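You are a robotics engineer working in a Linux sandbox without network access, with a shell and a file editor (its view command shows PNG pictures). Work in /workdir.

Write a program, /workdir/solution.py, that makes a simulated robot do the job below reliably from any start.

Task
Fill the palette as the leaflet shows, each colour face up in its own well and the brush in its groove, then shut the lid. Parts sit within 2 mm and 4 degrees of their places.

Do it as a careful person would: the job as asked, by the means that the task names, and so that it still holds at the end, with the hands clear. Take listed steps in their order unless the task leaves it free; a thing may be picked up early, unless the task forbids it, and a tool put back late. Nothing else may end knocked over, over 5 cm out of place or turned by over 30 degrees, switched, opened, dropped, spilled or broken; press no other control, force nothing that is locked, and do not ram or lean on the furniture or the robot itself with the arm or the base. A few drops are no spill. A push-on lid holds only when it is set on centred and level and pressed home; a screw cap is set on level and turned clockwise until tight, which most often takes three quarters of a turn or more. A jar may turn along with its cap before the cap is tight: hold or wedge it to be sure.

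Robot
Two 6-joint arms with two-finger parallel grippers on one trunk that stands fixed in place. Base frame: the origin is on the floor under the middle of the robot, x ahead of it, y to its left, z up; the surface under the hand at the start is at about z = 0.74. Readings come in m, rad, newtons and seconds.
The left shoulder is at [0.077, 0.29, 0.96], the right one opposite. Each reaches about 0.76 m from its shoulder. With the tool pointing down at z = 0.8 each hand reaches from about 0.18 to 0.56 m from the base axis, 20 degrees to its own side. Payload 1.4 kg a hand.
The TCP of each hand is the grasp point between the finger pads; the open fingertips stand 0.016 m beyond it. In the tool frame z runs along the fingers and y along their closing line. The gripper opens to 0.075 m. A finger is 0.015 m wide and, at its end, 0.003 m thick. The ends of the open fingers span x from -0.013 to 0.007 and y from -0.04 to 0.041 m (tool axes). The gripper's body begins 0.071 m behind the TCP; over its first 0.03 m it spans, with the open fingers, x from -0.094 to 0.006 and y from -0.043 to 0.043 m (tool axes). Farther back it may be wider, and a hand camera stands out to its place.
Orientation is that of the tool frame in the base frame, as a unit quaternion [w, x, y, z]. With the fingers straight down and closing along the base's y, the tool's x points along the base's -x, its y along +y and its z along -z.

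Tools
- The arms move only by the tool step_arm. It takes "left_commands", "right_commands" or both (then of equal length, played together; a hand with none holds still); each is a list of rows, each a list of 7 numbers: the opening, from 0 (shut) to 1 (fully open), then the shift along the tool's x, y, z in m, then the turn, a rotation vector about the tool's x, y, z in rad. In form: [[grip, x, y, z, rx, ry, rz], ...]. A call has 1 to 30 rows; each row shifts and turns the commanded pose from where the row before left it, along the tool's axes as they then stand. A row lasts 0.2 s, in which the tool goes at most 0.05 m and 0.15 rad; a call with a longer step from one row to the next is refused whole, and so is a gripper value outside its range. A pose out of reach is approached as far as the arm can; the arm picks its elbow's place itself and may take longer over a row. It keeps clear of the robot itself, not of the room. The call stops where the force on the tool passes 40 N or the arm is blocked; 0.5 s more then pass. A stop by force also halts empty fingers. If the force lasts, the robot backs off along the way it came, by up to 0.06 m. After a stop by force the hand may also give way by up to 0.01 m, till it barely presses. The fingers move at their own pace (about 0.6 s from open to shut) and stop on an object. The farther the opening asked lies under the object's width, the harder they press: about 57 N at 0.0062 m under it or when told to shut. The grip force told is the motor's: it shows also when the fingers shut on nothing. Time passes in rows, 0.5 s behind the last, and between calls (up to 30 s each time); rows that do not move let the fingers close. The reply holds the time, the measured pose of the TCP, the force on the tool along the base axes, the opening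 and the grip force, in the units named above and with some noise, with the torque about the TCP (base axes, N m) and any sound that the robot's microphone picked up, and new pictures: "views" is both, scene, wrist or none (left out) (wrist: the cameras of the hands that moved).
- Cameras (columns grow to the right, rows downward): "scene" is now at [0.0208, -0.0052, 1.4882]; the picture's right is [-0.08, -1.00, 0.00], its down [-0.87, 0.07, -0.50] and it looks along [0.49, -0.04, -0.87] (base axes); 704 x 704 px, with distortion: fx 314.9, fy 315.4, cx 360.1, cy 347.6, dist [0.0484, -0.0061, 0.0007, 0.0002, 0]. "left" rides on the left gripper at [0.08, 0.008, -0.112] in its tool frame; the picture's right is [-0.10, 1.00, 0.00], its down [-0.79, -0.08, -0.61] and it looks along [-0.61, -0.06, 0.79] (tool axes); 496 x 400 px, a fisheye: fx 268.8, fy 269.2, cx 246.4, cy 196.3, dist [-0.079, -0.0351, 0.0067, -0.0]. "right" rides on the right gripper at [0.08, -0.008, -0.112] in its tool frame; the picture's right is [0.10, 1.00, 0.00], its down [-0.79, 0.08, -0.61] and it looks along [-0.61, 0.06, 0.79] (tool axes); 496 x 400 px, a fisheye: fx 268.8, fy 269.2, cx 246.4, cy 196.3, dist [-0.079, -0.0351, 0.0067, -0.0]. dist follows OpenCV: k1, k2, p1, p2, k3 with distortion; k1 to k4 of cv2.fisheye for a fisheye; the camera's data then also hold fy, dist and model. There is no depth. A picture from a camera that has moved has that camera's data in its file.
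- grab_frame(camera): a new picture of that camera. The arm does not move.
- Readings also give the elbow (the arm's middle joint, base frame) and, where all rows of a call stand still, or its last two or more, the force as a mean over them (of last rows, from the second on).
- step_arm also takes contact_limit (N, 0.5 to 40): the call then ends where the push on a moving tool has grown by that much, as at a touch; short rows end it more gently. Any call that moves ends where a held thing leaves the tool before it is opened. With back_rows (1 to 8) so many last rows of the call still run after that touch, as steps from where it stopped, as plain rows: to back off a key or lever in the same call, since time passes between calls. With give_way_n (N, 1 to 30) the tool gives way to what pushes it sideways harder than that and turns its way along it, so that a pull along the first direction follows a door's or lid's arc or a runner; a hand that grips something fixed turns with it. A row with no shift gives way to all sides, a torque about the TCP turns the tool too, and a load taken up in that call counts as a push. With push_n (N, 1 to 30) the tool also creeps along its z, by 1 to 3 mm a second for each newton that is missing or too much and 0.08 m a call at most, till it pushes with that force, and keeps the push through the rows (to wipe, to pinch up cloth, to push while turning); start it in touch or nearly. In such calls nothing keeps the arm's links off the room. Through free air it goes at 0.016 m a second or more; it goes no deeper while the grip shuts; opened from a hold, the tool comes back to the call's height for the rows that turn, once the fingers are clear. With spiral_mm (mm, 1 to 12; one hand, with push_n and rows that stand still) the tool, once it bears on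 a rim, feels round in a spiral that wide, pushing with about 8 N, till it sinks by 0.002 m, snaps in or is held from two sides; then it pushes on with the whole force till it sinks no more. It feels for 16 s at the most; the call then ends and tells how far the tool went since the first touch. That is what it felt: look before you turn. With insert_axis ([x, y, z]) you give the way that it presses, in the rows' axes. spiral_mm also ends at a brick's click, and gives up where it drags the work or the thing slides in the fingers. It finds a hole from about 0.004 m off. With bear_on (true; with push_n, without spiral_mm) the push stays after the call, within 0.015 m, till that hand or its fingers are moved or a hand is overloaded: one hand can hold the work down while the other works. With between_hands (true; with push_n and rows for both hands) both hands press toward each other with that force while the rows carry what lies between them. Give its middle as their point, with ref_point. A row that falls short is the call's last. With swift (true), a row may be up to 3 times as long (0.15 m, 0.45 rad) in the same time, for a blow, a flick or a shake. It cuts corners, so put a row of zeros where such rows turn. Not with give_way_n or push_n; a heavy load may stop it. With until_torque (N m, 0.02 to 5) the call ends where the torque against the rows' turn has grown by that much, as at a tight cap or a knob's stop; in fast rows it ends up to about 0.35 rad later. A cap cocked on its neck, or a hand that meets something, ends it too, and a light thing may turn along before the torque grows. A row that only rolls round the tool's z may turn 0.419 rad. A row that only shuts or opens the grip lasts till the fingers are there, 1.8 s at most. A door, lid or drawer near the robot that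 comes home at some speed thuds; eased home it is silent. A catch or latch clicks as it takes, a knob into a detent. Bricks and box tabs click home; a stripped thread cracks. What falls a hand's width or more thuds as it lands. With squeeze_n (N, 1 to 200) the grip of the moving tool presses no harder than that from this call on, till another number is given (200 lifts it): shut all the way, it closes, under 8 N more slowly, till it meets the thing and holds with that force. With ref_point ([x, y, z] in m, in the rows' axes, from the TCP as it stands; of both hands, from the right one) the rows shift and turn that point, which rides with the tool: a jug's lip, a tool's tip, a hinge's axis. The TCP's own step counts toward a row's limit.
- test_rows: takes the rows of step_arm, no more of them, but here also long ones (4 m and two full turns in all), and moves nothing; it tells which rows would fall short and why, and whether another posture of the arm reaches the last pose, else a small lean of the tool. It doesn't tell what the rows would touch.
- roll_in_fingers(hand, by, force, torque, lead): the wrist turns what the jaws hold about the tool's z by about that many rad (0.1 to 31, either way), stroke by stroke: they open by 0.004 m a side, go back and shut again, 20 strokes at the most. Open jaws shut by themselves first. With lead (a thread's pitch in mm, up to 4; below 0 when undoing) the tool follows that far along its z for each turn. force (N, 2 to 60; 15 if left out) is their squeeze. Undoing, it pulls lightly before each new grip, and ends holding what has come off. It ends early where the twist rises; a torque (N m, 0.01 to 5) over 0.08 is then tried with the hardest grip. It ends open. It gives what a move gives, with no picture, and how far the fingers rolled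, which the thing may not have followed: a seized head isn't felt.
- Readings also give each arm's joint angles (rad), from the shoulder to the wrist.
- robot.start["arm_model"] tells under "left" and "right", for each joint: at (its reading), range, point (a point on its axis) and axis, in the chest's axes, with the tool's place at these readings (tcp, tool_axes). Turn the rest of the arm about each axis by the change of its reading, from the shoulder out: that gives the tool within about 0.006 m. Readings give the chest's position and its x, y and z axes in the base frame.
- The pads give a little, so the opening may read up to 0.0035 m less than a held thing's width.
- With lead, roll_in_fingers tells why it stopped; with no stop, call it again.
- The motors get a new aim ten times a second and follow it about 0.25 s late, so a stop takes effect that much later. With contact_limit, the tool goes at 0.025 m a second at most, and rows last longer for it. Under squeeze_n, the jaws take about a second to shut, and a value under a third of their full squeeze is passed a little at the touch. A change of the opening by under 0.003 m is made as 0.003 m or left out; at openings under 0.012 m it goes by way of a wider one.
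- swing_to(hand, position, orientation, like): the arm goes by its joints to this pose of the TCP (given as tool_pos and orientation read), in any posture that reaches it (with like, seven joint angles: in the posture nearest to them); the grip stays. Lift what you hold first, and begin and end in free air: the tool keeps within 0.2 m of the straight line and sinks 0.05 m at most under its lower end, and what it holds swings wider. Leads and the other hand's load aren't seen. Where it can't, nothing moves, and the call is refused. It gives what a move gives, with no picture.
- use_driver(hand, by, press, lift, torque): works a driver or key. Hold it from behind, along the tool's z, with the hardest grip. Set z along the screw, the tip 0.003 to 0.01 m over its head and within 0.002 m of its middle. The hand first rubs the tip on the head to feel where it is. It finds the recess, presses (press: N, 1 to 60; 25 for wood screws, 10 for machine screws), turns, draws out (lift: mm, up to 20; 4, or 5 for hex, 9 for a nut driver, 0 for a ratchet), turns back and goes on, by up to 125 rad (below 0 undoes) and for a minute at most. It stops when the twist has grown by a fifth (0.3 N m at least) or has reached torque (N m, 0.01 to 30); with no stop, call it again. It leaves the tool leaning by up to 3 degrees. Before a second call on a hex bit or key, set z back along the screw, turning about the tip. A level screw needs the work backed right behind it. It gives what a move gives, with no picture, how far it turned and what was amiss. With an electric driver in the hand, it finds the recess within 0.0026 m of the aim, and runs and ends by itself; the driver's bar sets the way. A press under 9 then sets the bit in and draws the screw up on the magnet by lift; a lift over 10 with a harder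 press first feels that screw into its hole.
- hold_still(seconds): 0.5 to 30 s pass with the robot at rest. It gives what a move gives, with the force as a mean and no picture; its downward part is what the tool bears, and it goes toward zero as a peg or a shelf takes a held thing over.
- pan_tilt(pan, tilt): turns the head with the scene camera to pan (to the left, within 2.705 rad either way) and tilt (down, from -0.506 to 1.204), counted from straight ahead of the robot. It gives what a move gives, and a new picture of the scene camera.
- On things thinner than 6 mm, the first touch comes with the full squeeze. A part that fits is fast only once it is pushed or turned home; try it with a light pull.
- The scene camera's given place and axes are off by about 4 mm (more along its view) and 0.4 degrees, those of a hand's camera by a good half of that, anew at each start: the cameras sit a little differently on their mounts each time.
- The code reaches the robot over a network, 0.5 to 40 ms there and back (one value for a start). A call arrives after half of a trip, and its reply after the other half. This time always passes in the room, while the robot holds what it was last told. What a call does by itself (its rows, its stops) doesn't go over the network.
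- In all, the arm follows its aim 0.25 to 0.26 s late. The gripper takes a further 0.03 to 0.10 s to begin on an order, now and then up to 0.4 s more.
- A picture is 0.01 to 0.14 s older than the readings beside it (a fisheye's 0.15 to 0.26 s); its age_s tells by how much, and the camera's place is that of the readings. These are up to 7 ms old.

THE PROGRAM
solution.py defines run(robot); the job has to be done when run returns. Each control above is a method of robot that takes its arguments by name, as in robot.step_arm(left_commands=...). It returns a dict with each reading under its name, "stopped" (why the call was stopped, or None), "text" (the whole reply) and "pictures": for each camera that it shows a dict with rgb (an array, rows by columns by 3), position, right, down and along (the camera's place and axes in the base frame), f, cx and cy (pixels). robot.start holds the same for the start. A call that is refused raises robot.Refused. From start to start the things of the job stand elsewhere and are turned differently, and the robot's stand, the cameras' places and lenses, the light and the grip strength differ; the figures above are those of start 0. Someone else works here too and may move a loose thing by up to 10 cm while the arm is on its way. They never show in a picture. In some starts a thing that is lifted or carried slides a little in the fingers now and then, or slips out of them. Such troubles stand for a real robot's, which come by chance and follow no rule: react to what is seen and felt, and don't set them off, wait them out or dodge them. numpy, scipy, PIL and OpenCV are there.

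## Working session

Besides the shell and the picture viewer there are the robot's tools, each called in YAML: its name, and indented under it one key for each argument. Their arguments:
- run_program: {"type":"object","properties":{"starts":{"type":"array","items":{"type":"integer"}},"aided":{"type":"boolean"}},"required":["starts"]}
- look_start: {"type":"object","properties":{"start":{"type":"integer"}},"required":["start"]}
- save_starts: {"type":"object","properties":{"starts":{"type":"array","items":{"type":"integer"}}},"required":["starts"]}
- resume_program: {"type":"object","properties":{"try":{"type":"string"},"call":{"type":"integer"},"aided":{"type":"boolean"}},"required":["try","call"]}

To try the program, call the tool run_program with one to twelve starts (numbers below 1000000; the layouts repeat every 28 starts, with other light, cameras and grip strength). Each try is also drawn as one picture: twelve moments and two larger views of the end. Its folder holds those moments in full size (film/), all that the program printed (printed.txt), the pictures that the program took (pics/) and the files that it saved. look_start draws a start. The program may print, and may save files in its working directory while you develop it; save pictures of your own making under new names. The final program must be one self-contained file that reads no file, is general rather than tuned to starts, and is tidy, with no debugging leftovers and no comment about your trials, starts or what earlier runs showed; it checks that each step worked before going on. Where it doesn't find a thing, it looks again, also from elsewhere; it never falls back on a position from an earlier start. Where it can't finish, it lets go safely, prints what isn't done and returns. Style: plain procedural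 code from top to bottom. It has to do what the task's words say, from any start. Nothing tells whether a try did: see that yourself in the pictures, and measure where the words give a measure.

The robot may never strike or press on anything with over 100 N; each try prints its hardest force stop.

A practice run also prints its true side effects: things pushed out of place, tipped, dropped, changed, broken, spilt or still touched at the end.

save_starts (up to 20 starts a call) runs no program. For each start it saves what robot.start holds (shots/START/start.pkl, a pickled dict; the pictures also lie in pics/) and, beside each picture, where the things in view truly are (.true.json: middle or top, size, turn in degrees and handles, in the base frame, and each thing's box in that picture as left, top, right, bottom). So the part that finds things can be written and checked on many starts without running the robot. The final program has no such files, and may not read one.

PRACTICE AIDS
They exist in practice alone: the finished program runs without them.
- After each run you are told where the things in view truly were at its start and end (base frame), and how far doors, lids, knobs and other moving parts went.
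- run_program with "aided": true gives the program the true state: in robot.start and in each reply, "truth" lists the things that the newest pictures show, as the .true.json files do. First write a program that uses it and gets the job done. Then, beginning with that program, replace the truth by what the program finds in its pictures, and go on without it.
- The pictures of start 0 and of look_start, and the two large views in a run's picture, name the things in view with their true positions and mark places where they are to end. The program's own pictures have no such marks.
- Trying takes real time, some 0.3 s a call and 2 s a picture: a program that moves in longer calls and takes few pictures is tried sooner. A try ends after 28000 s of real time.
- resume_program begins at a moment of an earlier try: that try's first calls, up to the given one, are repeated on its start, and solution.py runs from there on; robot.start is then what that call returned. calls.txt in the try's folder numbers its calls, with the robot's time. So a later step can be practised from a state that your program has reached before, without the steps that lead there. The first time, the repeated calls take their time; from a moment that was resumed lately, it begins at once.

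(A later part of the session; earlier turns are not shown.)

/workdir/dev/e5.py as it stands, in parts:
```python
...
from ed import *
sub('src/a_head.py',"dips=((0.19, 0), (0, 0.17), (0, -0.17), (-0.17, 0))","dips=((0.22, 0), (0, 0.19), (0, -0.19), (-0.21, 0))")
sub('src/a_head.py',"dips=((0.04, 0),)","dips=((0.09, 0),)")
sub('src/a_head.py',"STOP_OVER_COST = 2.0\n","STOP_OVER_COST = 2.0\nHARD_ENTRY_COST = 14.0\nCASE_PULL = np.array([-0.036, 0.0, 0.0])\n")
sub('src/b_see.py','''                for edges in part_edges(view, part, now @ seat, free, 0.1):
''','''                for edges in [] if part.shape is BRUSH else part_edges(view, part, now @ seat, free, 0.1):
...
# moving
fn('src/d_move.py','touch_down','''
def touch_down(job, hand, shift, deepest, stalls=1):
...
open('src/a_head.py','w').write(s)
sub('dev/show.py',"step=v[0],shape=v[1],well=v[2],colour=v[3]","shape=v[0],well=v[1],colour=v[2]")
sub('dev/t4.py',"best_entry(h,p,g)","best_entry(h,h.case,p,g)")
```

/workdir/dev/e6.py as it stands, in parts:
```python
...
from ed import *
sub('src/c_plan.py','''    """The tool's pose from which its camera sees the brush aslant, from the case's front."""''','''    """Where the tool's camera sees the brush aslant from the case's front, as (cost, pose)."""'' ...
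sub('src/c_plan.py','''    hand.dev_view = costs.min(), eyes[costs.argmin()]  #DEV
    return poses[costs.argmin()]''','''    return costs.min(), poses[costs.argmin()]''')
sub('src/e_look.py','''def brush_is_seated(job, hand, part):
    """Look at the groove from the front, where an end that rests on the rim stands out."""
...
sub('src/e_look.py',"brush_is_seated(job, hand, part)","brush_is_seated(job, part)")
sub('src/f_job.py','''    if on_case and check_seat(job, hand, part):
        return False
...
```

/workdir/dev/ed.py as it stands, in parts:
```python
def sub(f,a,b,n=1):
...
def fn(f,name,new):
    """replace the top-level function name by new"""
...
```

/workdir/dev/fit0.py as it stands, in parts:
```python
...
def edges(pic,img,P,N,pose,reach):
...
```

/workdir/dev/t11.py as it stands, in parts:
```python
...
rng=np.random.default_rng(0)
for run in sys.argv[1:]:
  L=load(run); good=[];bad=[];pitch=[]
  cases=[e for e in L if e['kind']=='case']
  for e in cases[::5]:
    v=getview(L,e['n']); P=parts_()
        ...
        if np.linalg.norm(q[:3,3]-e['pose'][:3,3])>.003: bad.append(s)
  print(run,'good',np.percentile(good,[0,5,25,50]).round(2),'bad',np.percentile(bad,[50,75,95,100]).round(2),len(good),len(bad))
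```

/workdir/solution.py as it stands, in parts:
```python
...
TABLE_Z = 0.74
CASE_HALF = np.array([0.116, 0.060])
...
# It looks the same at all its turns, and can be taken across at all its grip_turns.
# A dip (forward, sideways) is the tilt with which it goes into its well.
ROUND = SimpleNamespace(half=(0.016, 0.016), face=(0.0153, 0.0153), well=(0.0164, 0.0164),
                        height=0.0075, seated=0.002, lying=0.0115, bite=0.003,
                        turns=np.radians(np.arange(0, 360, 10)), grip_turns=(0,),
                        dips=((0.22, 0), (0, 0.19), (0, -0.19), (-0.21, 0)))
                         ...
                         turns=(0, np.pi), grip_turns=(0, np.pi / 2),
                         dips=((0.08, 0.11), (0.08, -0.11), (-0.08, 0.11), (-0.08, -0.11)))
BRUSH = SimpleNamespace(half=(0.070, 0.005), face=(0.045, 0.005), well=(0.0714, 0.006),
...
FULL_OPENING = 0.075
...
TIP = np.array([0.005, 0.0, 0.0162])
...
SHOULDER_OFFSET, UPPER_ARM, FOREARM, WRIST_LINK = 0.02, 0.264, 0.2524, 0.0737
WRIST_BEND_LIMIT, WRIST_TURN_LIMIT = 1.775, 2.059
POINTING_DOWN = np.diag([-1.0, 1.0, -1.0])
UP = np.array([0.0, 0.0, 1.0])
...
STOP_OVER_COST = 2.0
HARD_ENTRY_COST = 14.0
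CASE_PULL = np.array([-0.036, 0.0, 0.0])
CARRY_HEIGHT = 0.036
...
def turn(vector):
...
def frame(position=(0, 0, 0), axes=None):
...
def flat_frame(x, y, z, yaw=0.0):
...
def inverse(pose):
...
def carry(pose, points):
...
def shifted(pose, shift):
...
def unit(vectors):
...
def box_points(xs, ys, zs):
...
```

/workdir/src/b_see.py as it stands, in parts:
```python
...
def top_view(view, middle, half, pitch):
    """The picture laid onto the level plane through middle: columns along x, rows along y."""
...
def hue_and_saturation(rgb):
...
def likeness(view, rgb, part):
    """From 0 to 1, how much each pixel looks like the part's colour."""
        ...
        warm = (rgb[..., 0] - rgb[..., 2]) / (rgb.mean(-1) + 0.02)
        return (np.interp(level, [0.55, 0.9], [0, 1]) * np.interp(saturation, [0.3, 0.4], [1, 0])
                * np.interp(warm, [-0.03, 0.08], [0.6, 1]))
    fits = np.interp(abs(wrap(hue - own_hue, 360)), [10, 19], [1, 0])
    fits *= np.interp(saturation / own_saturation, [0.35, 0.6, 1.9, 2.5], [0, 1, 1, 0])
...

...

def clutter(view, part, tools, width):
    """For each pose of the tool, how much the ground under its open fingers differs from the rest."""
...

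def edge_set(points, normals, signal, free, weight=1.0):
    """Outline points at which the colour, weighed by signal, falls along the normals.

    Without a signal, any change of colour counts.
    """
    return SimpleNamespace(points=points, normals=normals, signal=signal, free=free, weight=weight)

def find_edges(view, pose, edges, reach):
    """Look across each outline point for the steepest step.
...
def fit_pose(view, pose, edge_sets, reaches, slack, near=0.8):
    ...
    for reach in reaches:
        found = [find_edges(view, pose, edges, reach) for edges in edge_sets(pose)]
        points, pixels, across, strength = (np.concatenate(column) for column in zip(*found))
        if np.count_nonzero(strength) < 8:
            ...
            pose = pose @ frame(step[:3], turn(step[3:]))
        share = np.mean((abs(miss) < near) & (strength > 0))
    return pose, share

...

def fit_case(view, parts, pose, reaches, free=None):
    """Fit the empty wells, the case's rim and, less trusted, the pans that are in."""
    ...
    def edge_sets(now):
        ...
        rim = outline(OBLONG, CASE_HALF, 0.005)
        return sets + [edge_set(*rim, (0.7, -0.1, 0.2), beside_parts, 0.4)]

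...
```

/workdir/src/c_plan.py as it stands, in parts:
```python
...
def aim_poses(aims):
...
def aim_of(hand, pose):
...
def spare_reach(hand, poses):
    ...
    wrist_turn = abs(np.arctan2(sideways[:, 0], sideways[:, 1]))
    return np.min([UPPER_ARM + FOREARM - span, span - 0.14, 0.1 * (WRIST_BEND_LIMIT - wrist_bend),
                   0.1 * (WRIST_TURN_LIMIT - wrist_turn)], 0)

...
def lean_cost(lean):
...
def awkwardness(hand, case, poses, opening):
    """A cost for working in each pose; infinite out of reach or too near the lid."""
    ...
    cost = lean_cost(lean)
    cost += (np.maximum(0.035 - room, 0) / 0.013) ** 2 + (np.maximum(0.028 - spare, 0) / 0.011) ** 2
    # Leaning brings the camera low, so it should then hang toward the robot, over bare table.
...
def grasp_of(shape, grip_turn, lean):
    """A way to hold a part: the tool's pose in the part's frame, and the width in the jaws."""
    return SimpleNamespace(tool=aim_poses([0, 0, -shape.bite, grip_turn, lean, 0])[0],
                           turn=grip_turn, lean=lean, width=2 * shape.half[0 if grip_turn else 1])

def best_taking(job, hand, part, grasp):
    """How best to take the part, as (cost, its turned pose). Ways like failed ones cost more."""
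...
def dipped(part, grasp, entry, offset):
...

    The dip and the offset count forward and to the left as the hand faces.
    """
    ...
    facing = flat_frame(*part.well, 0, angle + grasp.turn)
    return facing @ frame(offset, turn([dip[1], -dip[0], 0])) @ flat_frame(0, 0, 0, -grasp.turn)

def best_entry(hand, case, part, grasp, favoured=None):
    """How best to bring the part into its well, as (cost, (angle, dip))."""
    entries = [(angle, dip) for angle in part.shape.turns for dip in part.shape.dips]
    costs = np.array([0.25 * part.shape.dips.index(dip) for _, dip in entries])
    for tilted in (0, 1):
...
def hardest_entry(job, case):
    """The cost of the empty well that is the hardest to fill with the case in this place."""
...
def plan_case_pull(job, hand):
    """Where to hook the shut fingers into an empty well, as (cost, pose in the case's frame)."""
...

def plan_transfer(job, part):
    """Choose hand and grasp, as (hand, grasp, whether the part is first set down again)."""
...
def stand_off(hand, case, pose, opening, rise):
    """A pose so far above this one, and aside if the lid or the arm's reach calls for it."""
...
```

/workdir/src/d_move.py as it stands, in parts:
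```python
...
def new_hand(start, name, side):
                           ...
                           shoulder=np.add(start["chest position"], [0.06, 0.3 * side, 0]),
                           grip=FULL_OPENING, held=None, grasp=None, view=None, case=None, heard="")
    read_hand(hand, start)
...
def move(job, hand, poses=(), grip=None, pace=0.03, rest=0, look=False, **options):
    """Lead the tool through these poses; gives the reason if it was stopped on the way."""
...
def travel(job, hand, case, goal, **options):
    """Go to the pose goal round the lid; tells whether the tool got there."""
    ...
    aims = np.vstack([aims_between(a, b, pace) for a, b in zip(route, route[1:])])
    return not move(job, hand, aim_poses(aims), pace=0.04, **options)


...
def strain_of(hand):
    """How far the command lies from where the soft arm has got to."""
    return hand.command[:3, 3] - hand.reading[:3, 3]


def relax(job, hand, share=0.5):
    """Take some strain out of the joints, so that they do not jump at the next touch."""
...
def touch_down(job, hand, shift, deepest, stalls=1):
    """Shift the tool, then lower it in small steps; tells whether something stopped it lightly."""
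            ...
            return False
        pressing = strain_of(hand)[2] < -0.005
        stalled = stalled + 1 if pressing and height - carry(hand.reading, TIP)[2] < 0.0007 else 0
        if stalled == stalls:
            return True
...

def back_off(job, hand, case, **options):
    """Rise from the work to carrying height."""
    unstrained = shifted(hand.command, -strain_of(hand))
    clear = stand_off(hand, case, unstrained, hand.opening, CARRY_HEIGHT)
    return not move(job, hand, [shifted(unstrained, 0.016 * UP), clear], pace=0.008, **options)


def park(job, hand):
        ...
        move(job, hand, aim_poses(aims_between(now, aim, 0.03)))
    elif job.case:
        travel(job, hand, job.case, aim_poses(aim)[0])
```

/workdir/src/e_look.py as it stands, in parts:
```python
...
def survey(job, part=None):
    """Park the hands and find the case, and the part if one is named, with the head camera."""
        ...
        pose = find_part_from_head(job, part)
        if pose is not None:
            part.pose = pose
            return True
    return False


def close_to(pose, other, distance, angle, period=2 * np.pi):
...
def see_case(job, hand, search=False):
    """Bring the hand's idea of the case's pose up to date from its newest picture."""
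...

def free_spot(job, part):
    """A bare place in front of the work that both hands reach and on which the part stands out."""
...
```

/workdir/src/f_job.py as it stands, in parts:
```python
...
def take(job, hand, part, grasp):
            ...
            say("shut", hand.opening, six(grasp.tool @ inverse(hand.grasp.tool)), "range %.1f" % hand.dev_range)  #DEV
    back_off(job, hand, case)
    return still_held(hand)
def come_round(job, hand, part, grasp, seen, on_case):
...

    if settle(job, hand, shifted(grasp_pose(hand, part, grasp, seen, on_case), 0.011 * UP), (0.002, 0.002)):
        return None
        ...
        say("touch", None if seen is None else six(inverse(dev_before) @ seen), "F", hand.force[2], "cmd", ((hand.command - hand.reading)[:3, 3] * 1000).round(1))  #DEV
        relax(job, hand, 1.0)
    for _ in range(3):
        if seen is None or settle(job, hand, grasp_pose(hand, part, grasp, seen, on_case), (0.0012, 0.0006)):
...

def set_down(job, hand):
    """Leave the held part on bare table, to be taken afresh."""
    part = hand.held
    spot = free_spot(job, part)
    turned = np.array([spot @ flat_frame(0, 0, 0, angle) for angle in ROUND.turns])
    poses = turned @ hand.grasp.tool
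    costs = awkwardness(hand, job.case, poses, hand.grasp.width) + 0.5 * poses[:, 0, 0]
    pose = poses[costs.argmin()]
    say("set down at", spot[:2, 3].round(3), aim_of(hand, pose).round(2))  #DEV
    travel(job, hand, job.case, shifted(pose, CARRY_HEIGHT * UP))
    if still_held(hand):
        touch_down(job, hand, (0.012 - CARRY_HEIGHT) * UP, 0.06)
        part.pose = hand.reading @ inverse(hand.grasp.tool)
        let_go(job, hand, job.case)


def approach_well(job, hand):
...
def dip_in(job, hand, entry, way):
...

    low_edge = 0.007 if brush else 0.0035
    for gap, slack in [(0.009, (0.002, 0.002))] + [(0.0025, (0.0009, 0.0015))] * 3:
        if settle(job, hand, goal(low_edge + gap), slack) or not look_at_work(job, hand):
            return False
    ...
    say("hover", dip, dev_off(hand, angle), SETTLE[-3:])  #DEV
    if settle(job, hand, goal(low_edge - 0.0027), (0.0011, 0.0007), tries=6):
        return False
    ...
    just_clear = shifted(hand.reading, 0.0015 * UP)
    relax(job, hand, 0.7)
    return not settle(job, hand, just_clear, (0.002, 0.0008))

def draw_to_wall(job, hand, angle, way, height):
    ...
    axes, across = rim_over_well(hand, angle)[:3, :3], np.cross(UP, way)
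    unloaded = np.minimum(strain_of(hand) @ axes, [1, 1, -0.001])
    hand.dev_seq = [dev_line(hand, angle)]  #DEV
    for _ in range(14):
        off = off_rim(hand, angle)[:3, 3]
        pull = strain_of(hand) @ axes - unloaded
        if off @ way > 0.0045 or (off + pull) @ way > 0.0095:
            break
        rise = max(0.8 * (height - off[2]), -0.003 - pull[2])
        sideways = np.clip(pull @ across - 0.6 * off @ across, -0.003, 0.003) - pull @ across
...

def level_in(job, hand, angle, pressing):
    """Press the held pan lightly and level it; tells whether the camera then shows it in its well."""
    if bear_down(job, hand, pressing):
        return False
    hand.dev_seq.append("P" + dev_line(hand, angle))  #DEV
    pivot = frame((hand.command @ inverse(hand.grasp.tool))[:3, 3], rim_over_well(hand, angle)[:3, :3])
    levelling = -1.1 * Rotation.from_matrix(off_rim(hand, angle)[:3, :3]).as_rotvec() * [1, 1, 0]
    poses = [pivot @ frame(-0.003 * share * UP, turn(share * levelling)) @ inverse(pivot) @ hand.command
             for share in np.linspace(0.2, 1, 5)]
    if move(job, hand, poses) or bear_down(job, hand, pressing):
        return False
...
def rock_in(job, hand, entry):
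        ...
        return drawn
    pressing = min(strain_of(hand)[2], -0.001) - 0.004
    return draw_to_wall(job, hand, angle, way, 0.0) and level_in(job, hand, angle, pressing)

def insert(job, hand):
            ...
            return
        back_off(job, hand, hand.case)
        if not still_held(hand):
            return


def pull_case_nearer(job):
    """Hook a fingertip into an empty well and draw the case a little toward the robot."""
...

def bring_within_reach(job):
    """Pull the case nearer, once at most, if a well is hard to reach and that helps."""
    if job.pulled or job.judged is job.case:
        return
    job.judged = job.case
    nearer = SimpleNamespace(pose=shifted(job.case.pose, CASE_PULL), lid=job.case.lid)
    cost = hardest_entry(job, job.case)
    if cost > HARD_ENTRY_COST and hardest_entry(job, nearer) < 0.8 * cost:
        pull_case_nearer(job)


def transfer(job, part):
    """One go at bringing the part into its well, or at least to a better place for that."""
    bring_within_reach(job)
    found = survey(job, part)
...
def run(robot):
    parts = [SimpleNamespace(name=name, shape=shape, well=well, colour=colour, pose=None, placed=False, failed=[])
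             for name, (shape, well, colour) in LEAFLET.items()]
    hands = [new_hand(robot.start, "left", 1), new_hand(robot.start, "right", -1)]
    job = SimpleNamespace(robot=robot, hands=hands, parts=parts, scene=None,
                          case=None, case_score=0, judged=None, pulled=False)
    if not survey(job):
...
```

```bash
cd /workdir && cat > dev/e7.py <<'E'
import sys; sys.path.insert(0,'dev')
from ed import *
# shapes
sub('src/a_head.py',"# A dip (forward, sideways) is the tilt with which it goes into its well.\n","# It goes into its well tilted: a dip tells how much its near and its right edge are lowered.\n")
sub('src/a_head.py',"dips=((0.22, 0), (0, 0.19), (0, -0.19), (-0.21, 0))","dips=((0.0035, 0), (0, 0.0028), (0, -0.0028), (-0.0033, 0))")
sub('src/a_head.py',"dips=((0.08, 0.11), (0.08, -0.11), (-0.08, 0.11), (-0.08, -0.11)))","dips=((0.0019, 0.0019), (0.0019, -0.0019), (-0.0019, 0.0019), (-0.0019, -0.0019)))")
sub('src/a_head.py',"dips=((0.09, 0),)","dips=((0.0063, 0),)")
sub('src/a_head.py',"POINTING_DOWN =","TRUNK_FRONT, TRUNK_TOP = 0.166, 1.0\nPOINTING_DOWN =")
# seeing
sub('src/b_see.py','''        return (np.interp(level, [0.55, 0.9], [0, 1]) * np.interp(saturation, [0.3, 0.4], [1, 0])
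                * np.interp(warm, [-0.03, 0.08], [0.6, 1]))
''','''        fits = np.interp(level, [0.55, 0.9], [0, 1]) * np.interp(warm, [-0.03, 0.08], [0.6, 1])
        if view.near:
            fits = np.maximum(0.7 * fits, np.interp(level, [0.25, 0.45], [0, 1]) * np.interp(warm, [0.04, 0.1], [0, 1]))
        return fits * np.interp(saturation, [0.3, 0.4], [1, 0])
''')
sub('src/b_see.py','''def edge_set(points, normals, signal, free, weight=1.0):''','''def edge_set(points, normals, signal, free, weight=1.0, vote=1.0):''')
sub('src/b_see.py','''    Without a signal, any change of colour counts.
''','''    Without a signal, any change of colour counts. The points pull at a fit with their
    weight, and count with their vote when it is judged.
''')
sub('src/b_see.py',"free=free, weight=weight)","free=free, weight=weight, vote=vote)")
sub('src/b_see.py',"        share = np.mean((abs(miss) < near) & (strength > 0))\n","        share = np.average((abs(miss) < near) & (strength > 0), weights=votes)\n")
sub('src/b_see.py',"        found = [find_edges(view, pose, edges, reach) for edges in edge_sets(pose)]\n","        sets = edge_sets(pose)\n        found = [find_edges(view, pose, edges, reach) for edges in sets]\n        votes = np.repeat([edges.vote for edges in sets], [len(shown) for shown, *_ in found])\n")
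sub('src/b_see.py',"beside_parts, 0.4)]","beside_parts, 0.4, RIMVOTE[0])]")
sub('src/b_see.py',"def fit_case(","RIMVOTE = [0.2]\ndef fit_case(")
# planning
sub('src/c_plan.py','''    return np.min([UPPER_ARM + FOREARM - span, span - 0.14, 0.1 * (WRIST_BEND_LIMIT - wrist_bend),
                   0.1 * (WRIST_TURN_LIMIT - wrist_turn)], 0)''','''    corners = np.vstack([box_points([0.097], [-0.024, 0.024], [-0.095, -0.13]),
                         box_points([-0.094, 0.008], [-0.046, 0.046], [-0.101])])
    x, _, z = (axes @ corners.T + poses[:, :3, 3:]).transpose(1, 0, 2)
    off_trunk = 2 * np.maximum(x - TRUNK_FRONT, z - TRUNK_TOP).min(1)
    return np.min([UPPER_ARM + FOREARM - span, span - 0.14, 0.1 * (WRIST_BEND_LIMIT - wrist_bend),
                   0.1 * (WRIST_TURN_LIMIT - wrist_turn), off_trunk], 0)''')
sub('src/c_plan.py',"(np.maximum(0.028 - spare, 0) / 0.011) ** 2","(np.maximum(0.036 - spare, 0) / 0.012) ** 2")
sub('src/c_plan.py',"turn=grip_turn, lean=lean, width=2 * shape.half[0 if grip_turn else 1])","turn=grip_turn, lean=lean, length=length, width=width)")
sub('src/c_plan.py','''and the width in the jaws."""
''','''and its size along and across the jaws."""
    length, width = 2 * np.roll(shape.half, bool(grip_turn))
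''')
sub('src/c_plan.py',"    return facing @ frame(offset, turn([dip[1], -dip[0], 0])) @ flat_frame(0, 0, 0, -grasp.turn)","    tilt = turn([2 * dip[1] / grasp.width, -2 * dip[0] / grasp.length, 0])\n    return facing @ frame(offset, tilt) @ flat_frame(0, 0, 0, -grasp.turn)")
sub('src/c_plan.py',"    The dip and the offset count forward","    The offset counts forward")
sub('src/c_plan.py',"costs = np.array([0.25 * part.shape.dips.index(dip) for _, dip in entries])","costs = np.array([0.25 * part.shape.dips.index(dip) + 0.4 * part.missed.count((hand.name, dip))\n                      for _, dip in entries])")
sub('src/c_plan.py','''as (cost, (angle, dip))."""''','''as (cost, (angle, dip)). Ways that missed cost more."""''')
fn('src/c_plan.py','plan_transfer','''
def ways_to_hold(job, part):
    """All pairs of hand and grasp, and what it costs each of them to bring the part into its well."""
    ways = [(hand, grasp_of(part.shape, grip_turn, lean)) for hand in job.hands
            for grip_turn in part.shape.grip_turns for lean in np.radians(np.arange(-5, 46, 5))]
    return ways, np.array([best_entry(hand, hand.case, part, grasp)[0] for hand, grasp in ways])


def plan_transfer(job, part):
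    """Choose hand and grasp, as (hand, grasp, whether the part is first set down again)."""
    ways, entering = ways_to_hold(job, part)
    taking = np.array([best_taking(job, hand, part, grasp)[0] for hand, grasp in ways])
    afresh = np.min(entering + [lean_cost(grasp.lean) for _, grasp in ways])
    stop_over = taking.min() + STOP_OVER_COST * (1 + 2 * part.set_downs) + afresh < np.min(taking + entering)
    costs = taking if stop_over else taking + entering
    job.dev_costs = np.round([np.min(taking + entering), taking.min(), entering.min()], 1)  #DEV
    return (*ways[costs.argmin()], stop_over) if np.isfinite(costs.min()) else None


def plan_set_down(job, hand):
    """The tool's pose for leaving the held part where it can then be taken in the best way."""
    part = hand.held
    ways, entering = ways_to_hold(job, part)
    taker, grasp = ways[np.argmin(entering + [lean_cost(grasp.lean) for _, grasp in ways])]
    spots, spot_costs = free_spots(job.scene, job.case, part)
    turned = np.array([flat_frame(*spot, TABLE_Z + part.shape.height, angle)
                       for spot in spots for angle in ROUND.turns])
    leaving = awkwardness(hand, job.case, turned @ hand.grasp.tool, hand.grasp.width + 0.005)
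    taking = awkwardness(taker, job.case, turned @ grasp.tool, grasp.width + 0.012).reshape(len(spots), -1)
    taking = np.min([np.roll(taking, round(angle / ROUND.turns[1]), 1) for angle in part.shape.turns], 0)
    costs = leaving + (np.minimum(taking, 50) + spot_costs[:, None]).ravel()
    say("spot cost", costs.min().round(1), leaving[costs.argmin()].round(1), taking.ravel()[costs.argmin()].round(1), taker.name)  #DEV
    return turned[costs.argmin()] @ hand.grasp.tool
''')
fn('src/e_look.py','free_spot','')
sub('src/b_see.py','''def clutter(''','''def free_spots(view, case, part):
    """Bare places on the table on which the part stands out, the best first, and their costs."""
    top, _, xs, ys = top_view(view, (0.38, 0, TABLE_Z), (0.19, 0.38), 0.004)
    top = cv2.medianBlur(top, 5)
    size = int(2 * (part.shape.half[0] + 0.025) / 0.004)
    window = cv2.getStructuringElement(cv2.MORPH_ELLIPSE, (size, size))
    busy = (cv2.dilate(top, window) - cv2.erode(top, window)).max(-1)
    x, y = np.meshgrid(xs, ys)
    from_case = abs(carry(inverse(case.pose), np.stack([x, y, 0 * x], -1))[..., :2]) - CASE_HALF
    costs = 12 * busy + 3 * likeness(SimpleNamespace(near=True), top, part) + 0.3 * hue_and_saturation(top)[1]
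    costs += 100 * np.maximum(0.06 + part.shape.half[0] - from_case.max(-1), 0)
    costs += 100 * np.maximum(abs(x - 0.34) - 0.055, 0) + (y / 0.2) ** 2
    spots, costs = np.c_[x[::4, ::4].ravel(), y[::4, ::4].ravel()], costs[::4, ::4].ravel()
    best = np.argsort(costs)[:70]
    return spots[best], costs[best]


def clutter(''')
# moving
sub('src/d_move.py',"grip=FULL_OPENING, held=None,","grip=FULL_OPENING, sag=np.zeros(3), held=None,")
sub('src/d_move.py',"    return not move(job, hand, aim_poses(aims), pace=0.04, **options)\n","    stopped = move(job, hand, aim_poses(aims), pace=0.04, **options)\n    hand.sag = hand.sag + strain_of(hand)\n    return not stopped\n")
fn('src/d_move.py','settle','''
def settle(job, hand, goal, slack, tries=10, in_air=False):
    """Bring the tool's reading within slack (sideways, up or down) of goal.

    The joints stick and then jump, so the command is nudged until they come to rest well.
    In free air this also shows how far the arm sags. Gives the reason if the arm was stopped.
    """
    position = hand.command[:3, 3] + 0.7 * (goal[:3, 3] - hand.reading[:3, 3])
    twist = Rotation.from_matrix(goal[:3, :3] @ hand.reading[:3, :3].T).as_rotvec()
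    axes = turn(twist * (np.linalg.norm(twist) > 0.012)) @ hand.command[:3, :3]
    position += (hand.command[:3, :3] - axes) @ TIP - (hand.reading[:3, :3] - goal[:3, :3]) @ TIP * 0.7
    strains = []
    SETTLE.append(0)  #DEV
    for _ in range(tries):
        stopped = move(job, hand, [frame(position, axes)], pace=0.01)
        strains.append(strain_of(hand))
        SETTLE[-1] += 1  #DEV
        if stopped or np.linalg.norm(strains[-1]) > 0.02:
            say("SETTLE STOP", stopped, strains[-1].round(3))  #DEV
            return stopped or "blocked"
        miss = carry(goal, TIP) - carry(hand.reading, TIP)
        if np.hypot(*miss[:2]) < slack[0] and abs(miss[2]) < slack[1]:
            break
        position = position + np.clip(0.6 * miss, -0.003, 0.003)
    if in_air:
        hand.sag = hand.sag + np.mean(strains, 0)
    return None
''')
sub('src/d_move.py','''    """How far the command lies from where the soft arm has got to."""
    return hand.command[:3, 3] - hand.reading[:3, 3]
''','''    """How far the command lies from where the soft arm has got to, beyond its sag in free air."""
    return hand.command[:3, 3] - hand.reading[:3, 3] - hand.sag
''')
sub('src/d_move.py','''        pressing = strain_of(hand)[2] < -0.005
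        stalled = stalled + 1 if pressing and height - carry(hand.reading, TIP)[2] < 0.0007 else 0
''','''        sunk = height - carry(hand.reading, TIP)[2]
        if sunk > 0.002:
            hand.sag = hand.sag + strain_of(hand) * UP
        stalled = stalled + 1 if sunk < 0.0007 and strain_of(hand)[2] < -0.0035 else 0
''')
fn('src/d_move.py','bear_down','''
def bear_down(job, hand):
    """Press down lightly, following the tool if it sinks; gives the reason if stopped."""
    for _ in range(3):
        sink = strain_of(hand)[2] + 0.005
        stopped = sink > 0.001 and move(job, hand, [shifted(hand.command, -min(sink, 0.003) * UP)])
        if stopped:
            return stopped
    return None
''')
fn('src/d_move.py','back_off','''
def back_off(job, hand, case, **options):
    """Rise from the work to carrying height: first straight up, then where there is most room."""
    move(job, hand, [shifted(hand.command, 0.015 * UP - strain_of(hand))], pace=0.008)
    move(job, hand, [stand_off(hand, case, hand.command, hand.opening, CARRY_HEIGHT - 0.015)], pace=0.008, **options)
''')
sub('src/d_move.py','''    elif job.case:
        travel(job, hand, job.case, aim_poses(aim)[0])''','''    elif job.case and not travel(job, hand, job.case, aim_poses(aim)[0]):
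        move(job, hand, [stand_off(hand, job.case, hand.command, hand.opening, 0.01)], pace=0.008)
        travel(job, hand, job.case, aim_poses(aim)[0])''')
# looking
sub('src/e_look.py','''        if pose is not None:
            part.pose = pose
''','''        if pose is not None:
            if part.failed and np.linalg.norm(pose[:2, 3] - part.pose[:2, 3]) > 0.02:
                part.failed = []
            part.pose = pose
''')
# the job
sub('src/f_job.py',"0.011 * UP), (0.002, 0.002)):","0.011 * UP), (0.002, 0.002), in_air=True):")
fn('src/f_job.py','set_down','''
def set_down(job, hand):
    """Leave the held part on bare table, to be taken afresh."""
    part = hand.held
    for _ in range(2):
        pose = plan_set_down(job, hand)
        say("set down at", aim_of(hand, pose).round(2))  #DEV
        if travel(job, hand, job.case, shifted(pose, CARRY_HEIGHT * UP)) or not still_held(hand):
            break
        back_off(job, hand, job.case)
    if still_held(hand):
        touch_down(job, hand, (0.012 - CARRY_HEIGHT) * UP, 0.06)
        part.pose, part.failed = hand.reading @ inverse(hand.grasp.tool), []
        part.set_downs += 1
        let_go(job, hand, job.case)
''')
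sub('src/f_job.py',"goal(low_edge + gap), slack) or","goal(low_edge + gap), slack, in_air=True) or")
sub('src/f_job.py',"    low_edge = 0.007 if brush else 0.0035\n","    low_edge = np.abs(dip).sum()\n")
sub('src/f_job.py',"[(0.009, (0.002, 0.002))] + [(0.0025, (0.0009, 0.0015))] * 3","[(0.009, (0.002, 0.002))] + [(0.003, (0.0009, 0.0015))] * 3")
sub('src/f_job.py',"goal(low_edge - 0.0027), (0.0011, 0.0007), tries=6)","goal(low_edge - 0.0022), (0.0011, 0.0015), tries=4)")
sub('src/f_job.py',"    relax(job, hand, 0.7)\n","    relax(job, hand, 1.0)\n")
sub('src/f_job.py','''    unloaded = np.minimum(strain_of(hand) @ axes, [1, 1, -0.001])
''','')
sub('src/f_job.py','''        pull = strain_of(hand) @ axes - unloaded
''','''        pull = strain_of(hand) @ axes
''')
sub('src/f_job.py',"rise = max(0.8 * (height - off[2]), -0.003 - pull[2])","rise = max(0.8 * min(height - off[2], 0), -0.0035 - pull[2])")
sub('src/f_job.py','''def level_in(job, hand, angle, pressing):''','''def level_in(job, hand, angle, way):''')
sub('src/f_job.py','''    if bear_down(job, hand, pressing):
        return False
''','''    axes = rim_over_well(hand, angle)[:3, :3]
    if bear_down(job, hand):
        return False
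    if off_rim(hand, angle)[:3, 3] @ way > 0.001:
        # It is at the wall, and a strong pull would only drag it over the rim.
        move(job, hand, [shifted(hand.command, -max(strain_of(hand) @ axes @ way - 0.003, 0) * axes @ way)])
''')
sub('src/f_job.py',"[:3, 3], rim_over_well(hand, angle)[:3, :3])\n    levelling","[:3, 3], axes)\n    levelling")
sub('src/f_job.py',"or bear_down(job, hand, pressing):","or bear_down(job, hand):")
sub('src/f_job.py','''    pressing = min(strain_of(hand)[2], -0.001) - 0.004
    return draw_to_wall(job, hand, angle, way, 0.0) and level_in(job, hand, angle, pressing)''','''    return draw_to_wall(job, hand, angle, way, 0.0) and level_in(job, hand, angle, way)''')
sub('src/f_job.py','''        back_off(job, hand, hand.case)
        if not still_held(hand):
''','''        part.missed.append((hand.name, entry[1]))
        back_off(job, hand, hand.case)
        if not still_held(hand):
''')
fn('src/f_job.py','pull_case_nearer','''
def hook_case(job, hand, hook):
    """Bring the shut fingertips down into the well at hook; tells whether they are in."""
    for rise in (0.012, 0.005):
        before = hand.case.pose
        if settle(job, hand, shifted(before @ hook, rise * UP), (0.003, 0.002), in_air=True):
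            return False
        move(job, hand, look=True)
        if not (see_case(job, hand) and close_to(hand.case.pose, before, 0.008, 0.05)):
            return False
    return not settle(job, hand, shifted(hand.case.pose @ hook, -0.003 * UP), (0.003, 0.001), tries=6)


def pull_case_nearer(job):
    """Hook the fingertips into an empty well and draw the case a little toward the robot."""
    cost, hook, hand = min(((*plan_case_pull(job, hand), hand) for hand in job.hands), key=lambda plan: plan[0])
    say("PULL", hand.name, cost, six(hook))  #DEV
    above = stand_off(hand, job.case, job.case.pose @ hook, 0, 0.045)
    if not (travel(job, hand, job.case, above, grip=0, look=True) and see_case(job, hand, search=True)):
        return
    if close_to(hand.case.pose, job.case.pose, 0.04, 0.2) and hook_case(job, hand, hook):
        job.pulled = True
        start = shifted(hand.case.pose @ hook, -0.003 * UP)
        stroke = CASE_PULL + (ROUND.well[0] - 0.005) * unit(CASE_PULL)
        for share in (0.2, 0.4, 0.6, 0.8, 1.0, 0.85):
            if settle(job, hand, shifted(start, share * stroke), (0.003, 0.0015), tries=4):
                break
        job.case = hand.case = SimpleNamespace(pose=shifted(job.case.pose, CASE_PULL), lid=job.case.lid)
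    back_off(job, hand, hand.case)
''')
fn('src/f_job.py','bring_within_reach','''
def bring_within_reach(job):
    """Pull the case nearer, once at most, if a well is hard to reach and that helps."""
    for _ in range(3):
        if job.pulled or job.in_reach is job.case:
            return
        nearer = SimpleNamespace(pose=shifted(job.case.pose, CASE_PULL), lid=job.case.lid)
        cost = hardest_entry(job, job.case)
        if cost > HARD_ENTRY_COST and hardest_entry(job, nearer) < 0.8 * cost:
            pull_case_nearer(job)
            survey(job)
        else:
            job.in_reach = job.case
''')
sub('src/f_job.py',"judged=None","in_reach=None")
sub('src/f_job.py',"colour=colour, pose=None, placed=False, failed=[])","colour=colour, pose=None, placed=False,\n                             failed=[], missed=[], set_downs=0)")
sub('dev/show.py',"failed=[])","failed=[],missed=[],set_downs=0)")
E
python dev/e7.py && python build.py && sed -i 's/^for run in sys.argv\[1:\]:/for run,vote in [(r,v) for r in sys.argv[1:] for v in (1,.3,.01)]:\n  RIMVOTE[0]=vote; rng=np.random.default_rng(0)/; s/print(run,/print(run,vote,/; s/cases\[::5\]/[c for c in cases if c["share"]>.55][::3]/' dev/t11.py && python dev/t11.py 020_start39 019_start44 019_start25
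```

```text
1700 lines
020_start39 1 good [0.7  0.71 0.83 0.91] bad [0.37 0.57 0.71 0.75] 24 46
020_start39 0.3 good [0.74 0.74 0.86 0.93] bad [0.38 0.58 0.75 0.77] 24 46
020_start39 0.01 good [0.73 0.75 0.87 0.94] bad [0.38 0.59 0.78 0.78] 24 46
019_start44 1 good [0.8  0.86 0.92 0.95] bad [0.51 0.64 0.71 0.83] 35 67
019_start44 0.3 good [0.79 0.88 0.96 0.97] bad [0.51 0.66 0.73 0.86] 35 67
019_start44 0.01 good [0.79 0.89 0.96 0.98] bad [0.5  0.68 0.76 0.87] 35 67
019_start25 1 good [0.78 0.8  0.81 0.86] bad [0.49 0.57 0.67 0.69] 30 56
019_start25 0.3 good [0.82 0.84 0.86 0.9 ] bad [0.49 0.58 0.68 0.71] 30 56
019_start25 0.01 good [0.84 0.86 0.88 0.92] bad [0.49 0.6  0.69 0.72] 30 56
```

```bash
cd /workdir && wc -l src/*.py && grep -n RIMVOTE -r src dev | head
```

```text
  162 src/a_head.py
  394 src/b_see.py
  281 src/c_plan.py
  158 src/d_move.py
  207 src/e_look.py
  448 src/f_job.py
   37 src/z_dev.py
 1687 total
src/b_see.py:345:RIMVOTE = [0.2]
src/b_see.py:364:        return sets + [edge_set(*rim, (0.7, -0.1, 0.2), beside_parts, 0.4, RIMVOTE[0])]
dev/e7.py:25:sub('src/b_see.py',"beside_parts, 0.4)]","beside_parts, 0.4, RIMVOTE[0])]")
dev/e7.py:26:sub('src/b_see.py',"def fit_case(","RIMVOTE = [0.2]\ndef fit_case(")
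dev/t11.py:5:  RIMVOTE[0]=vote; rng=np.random.default_rng(0)
```

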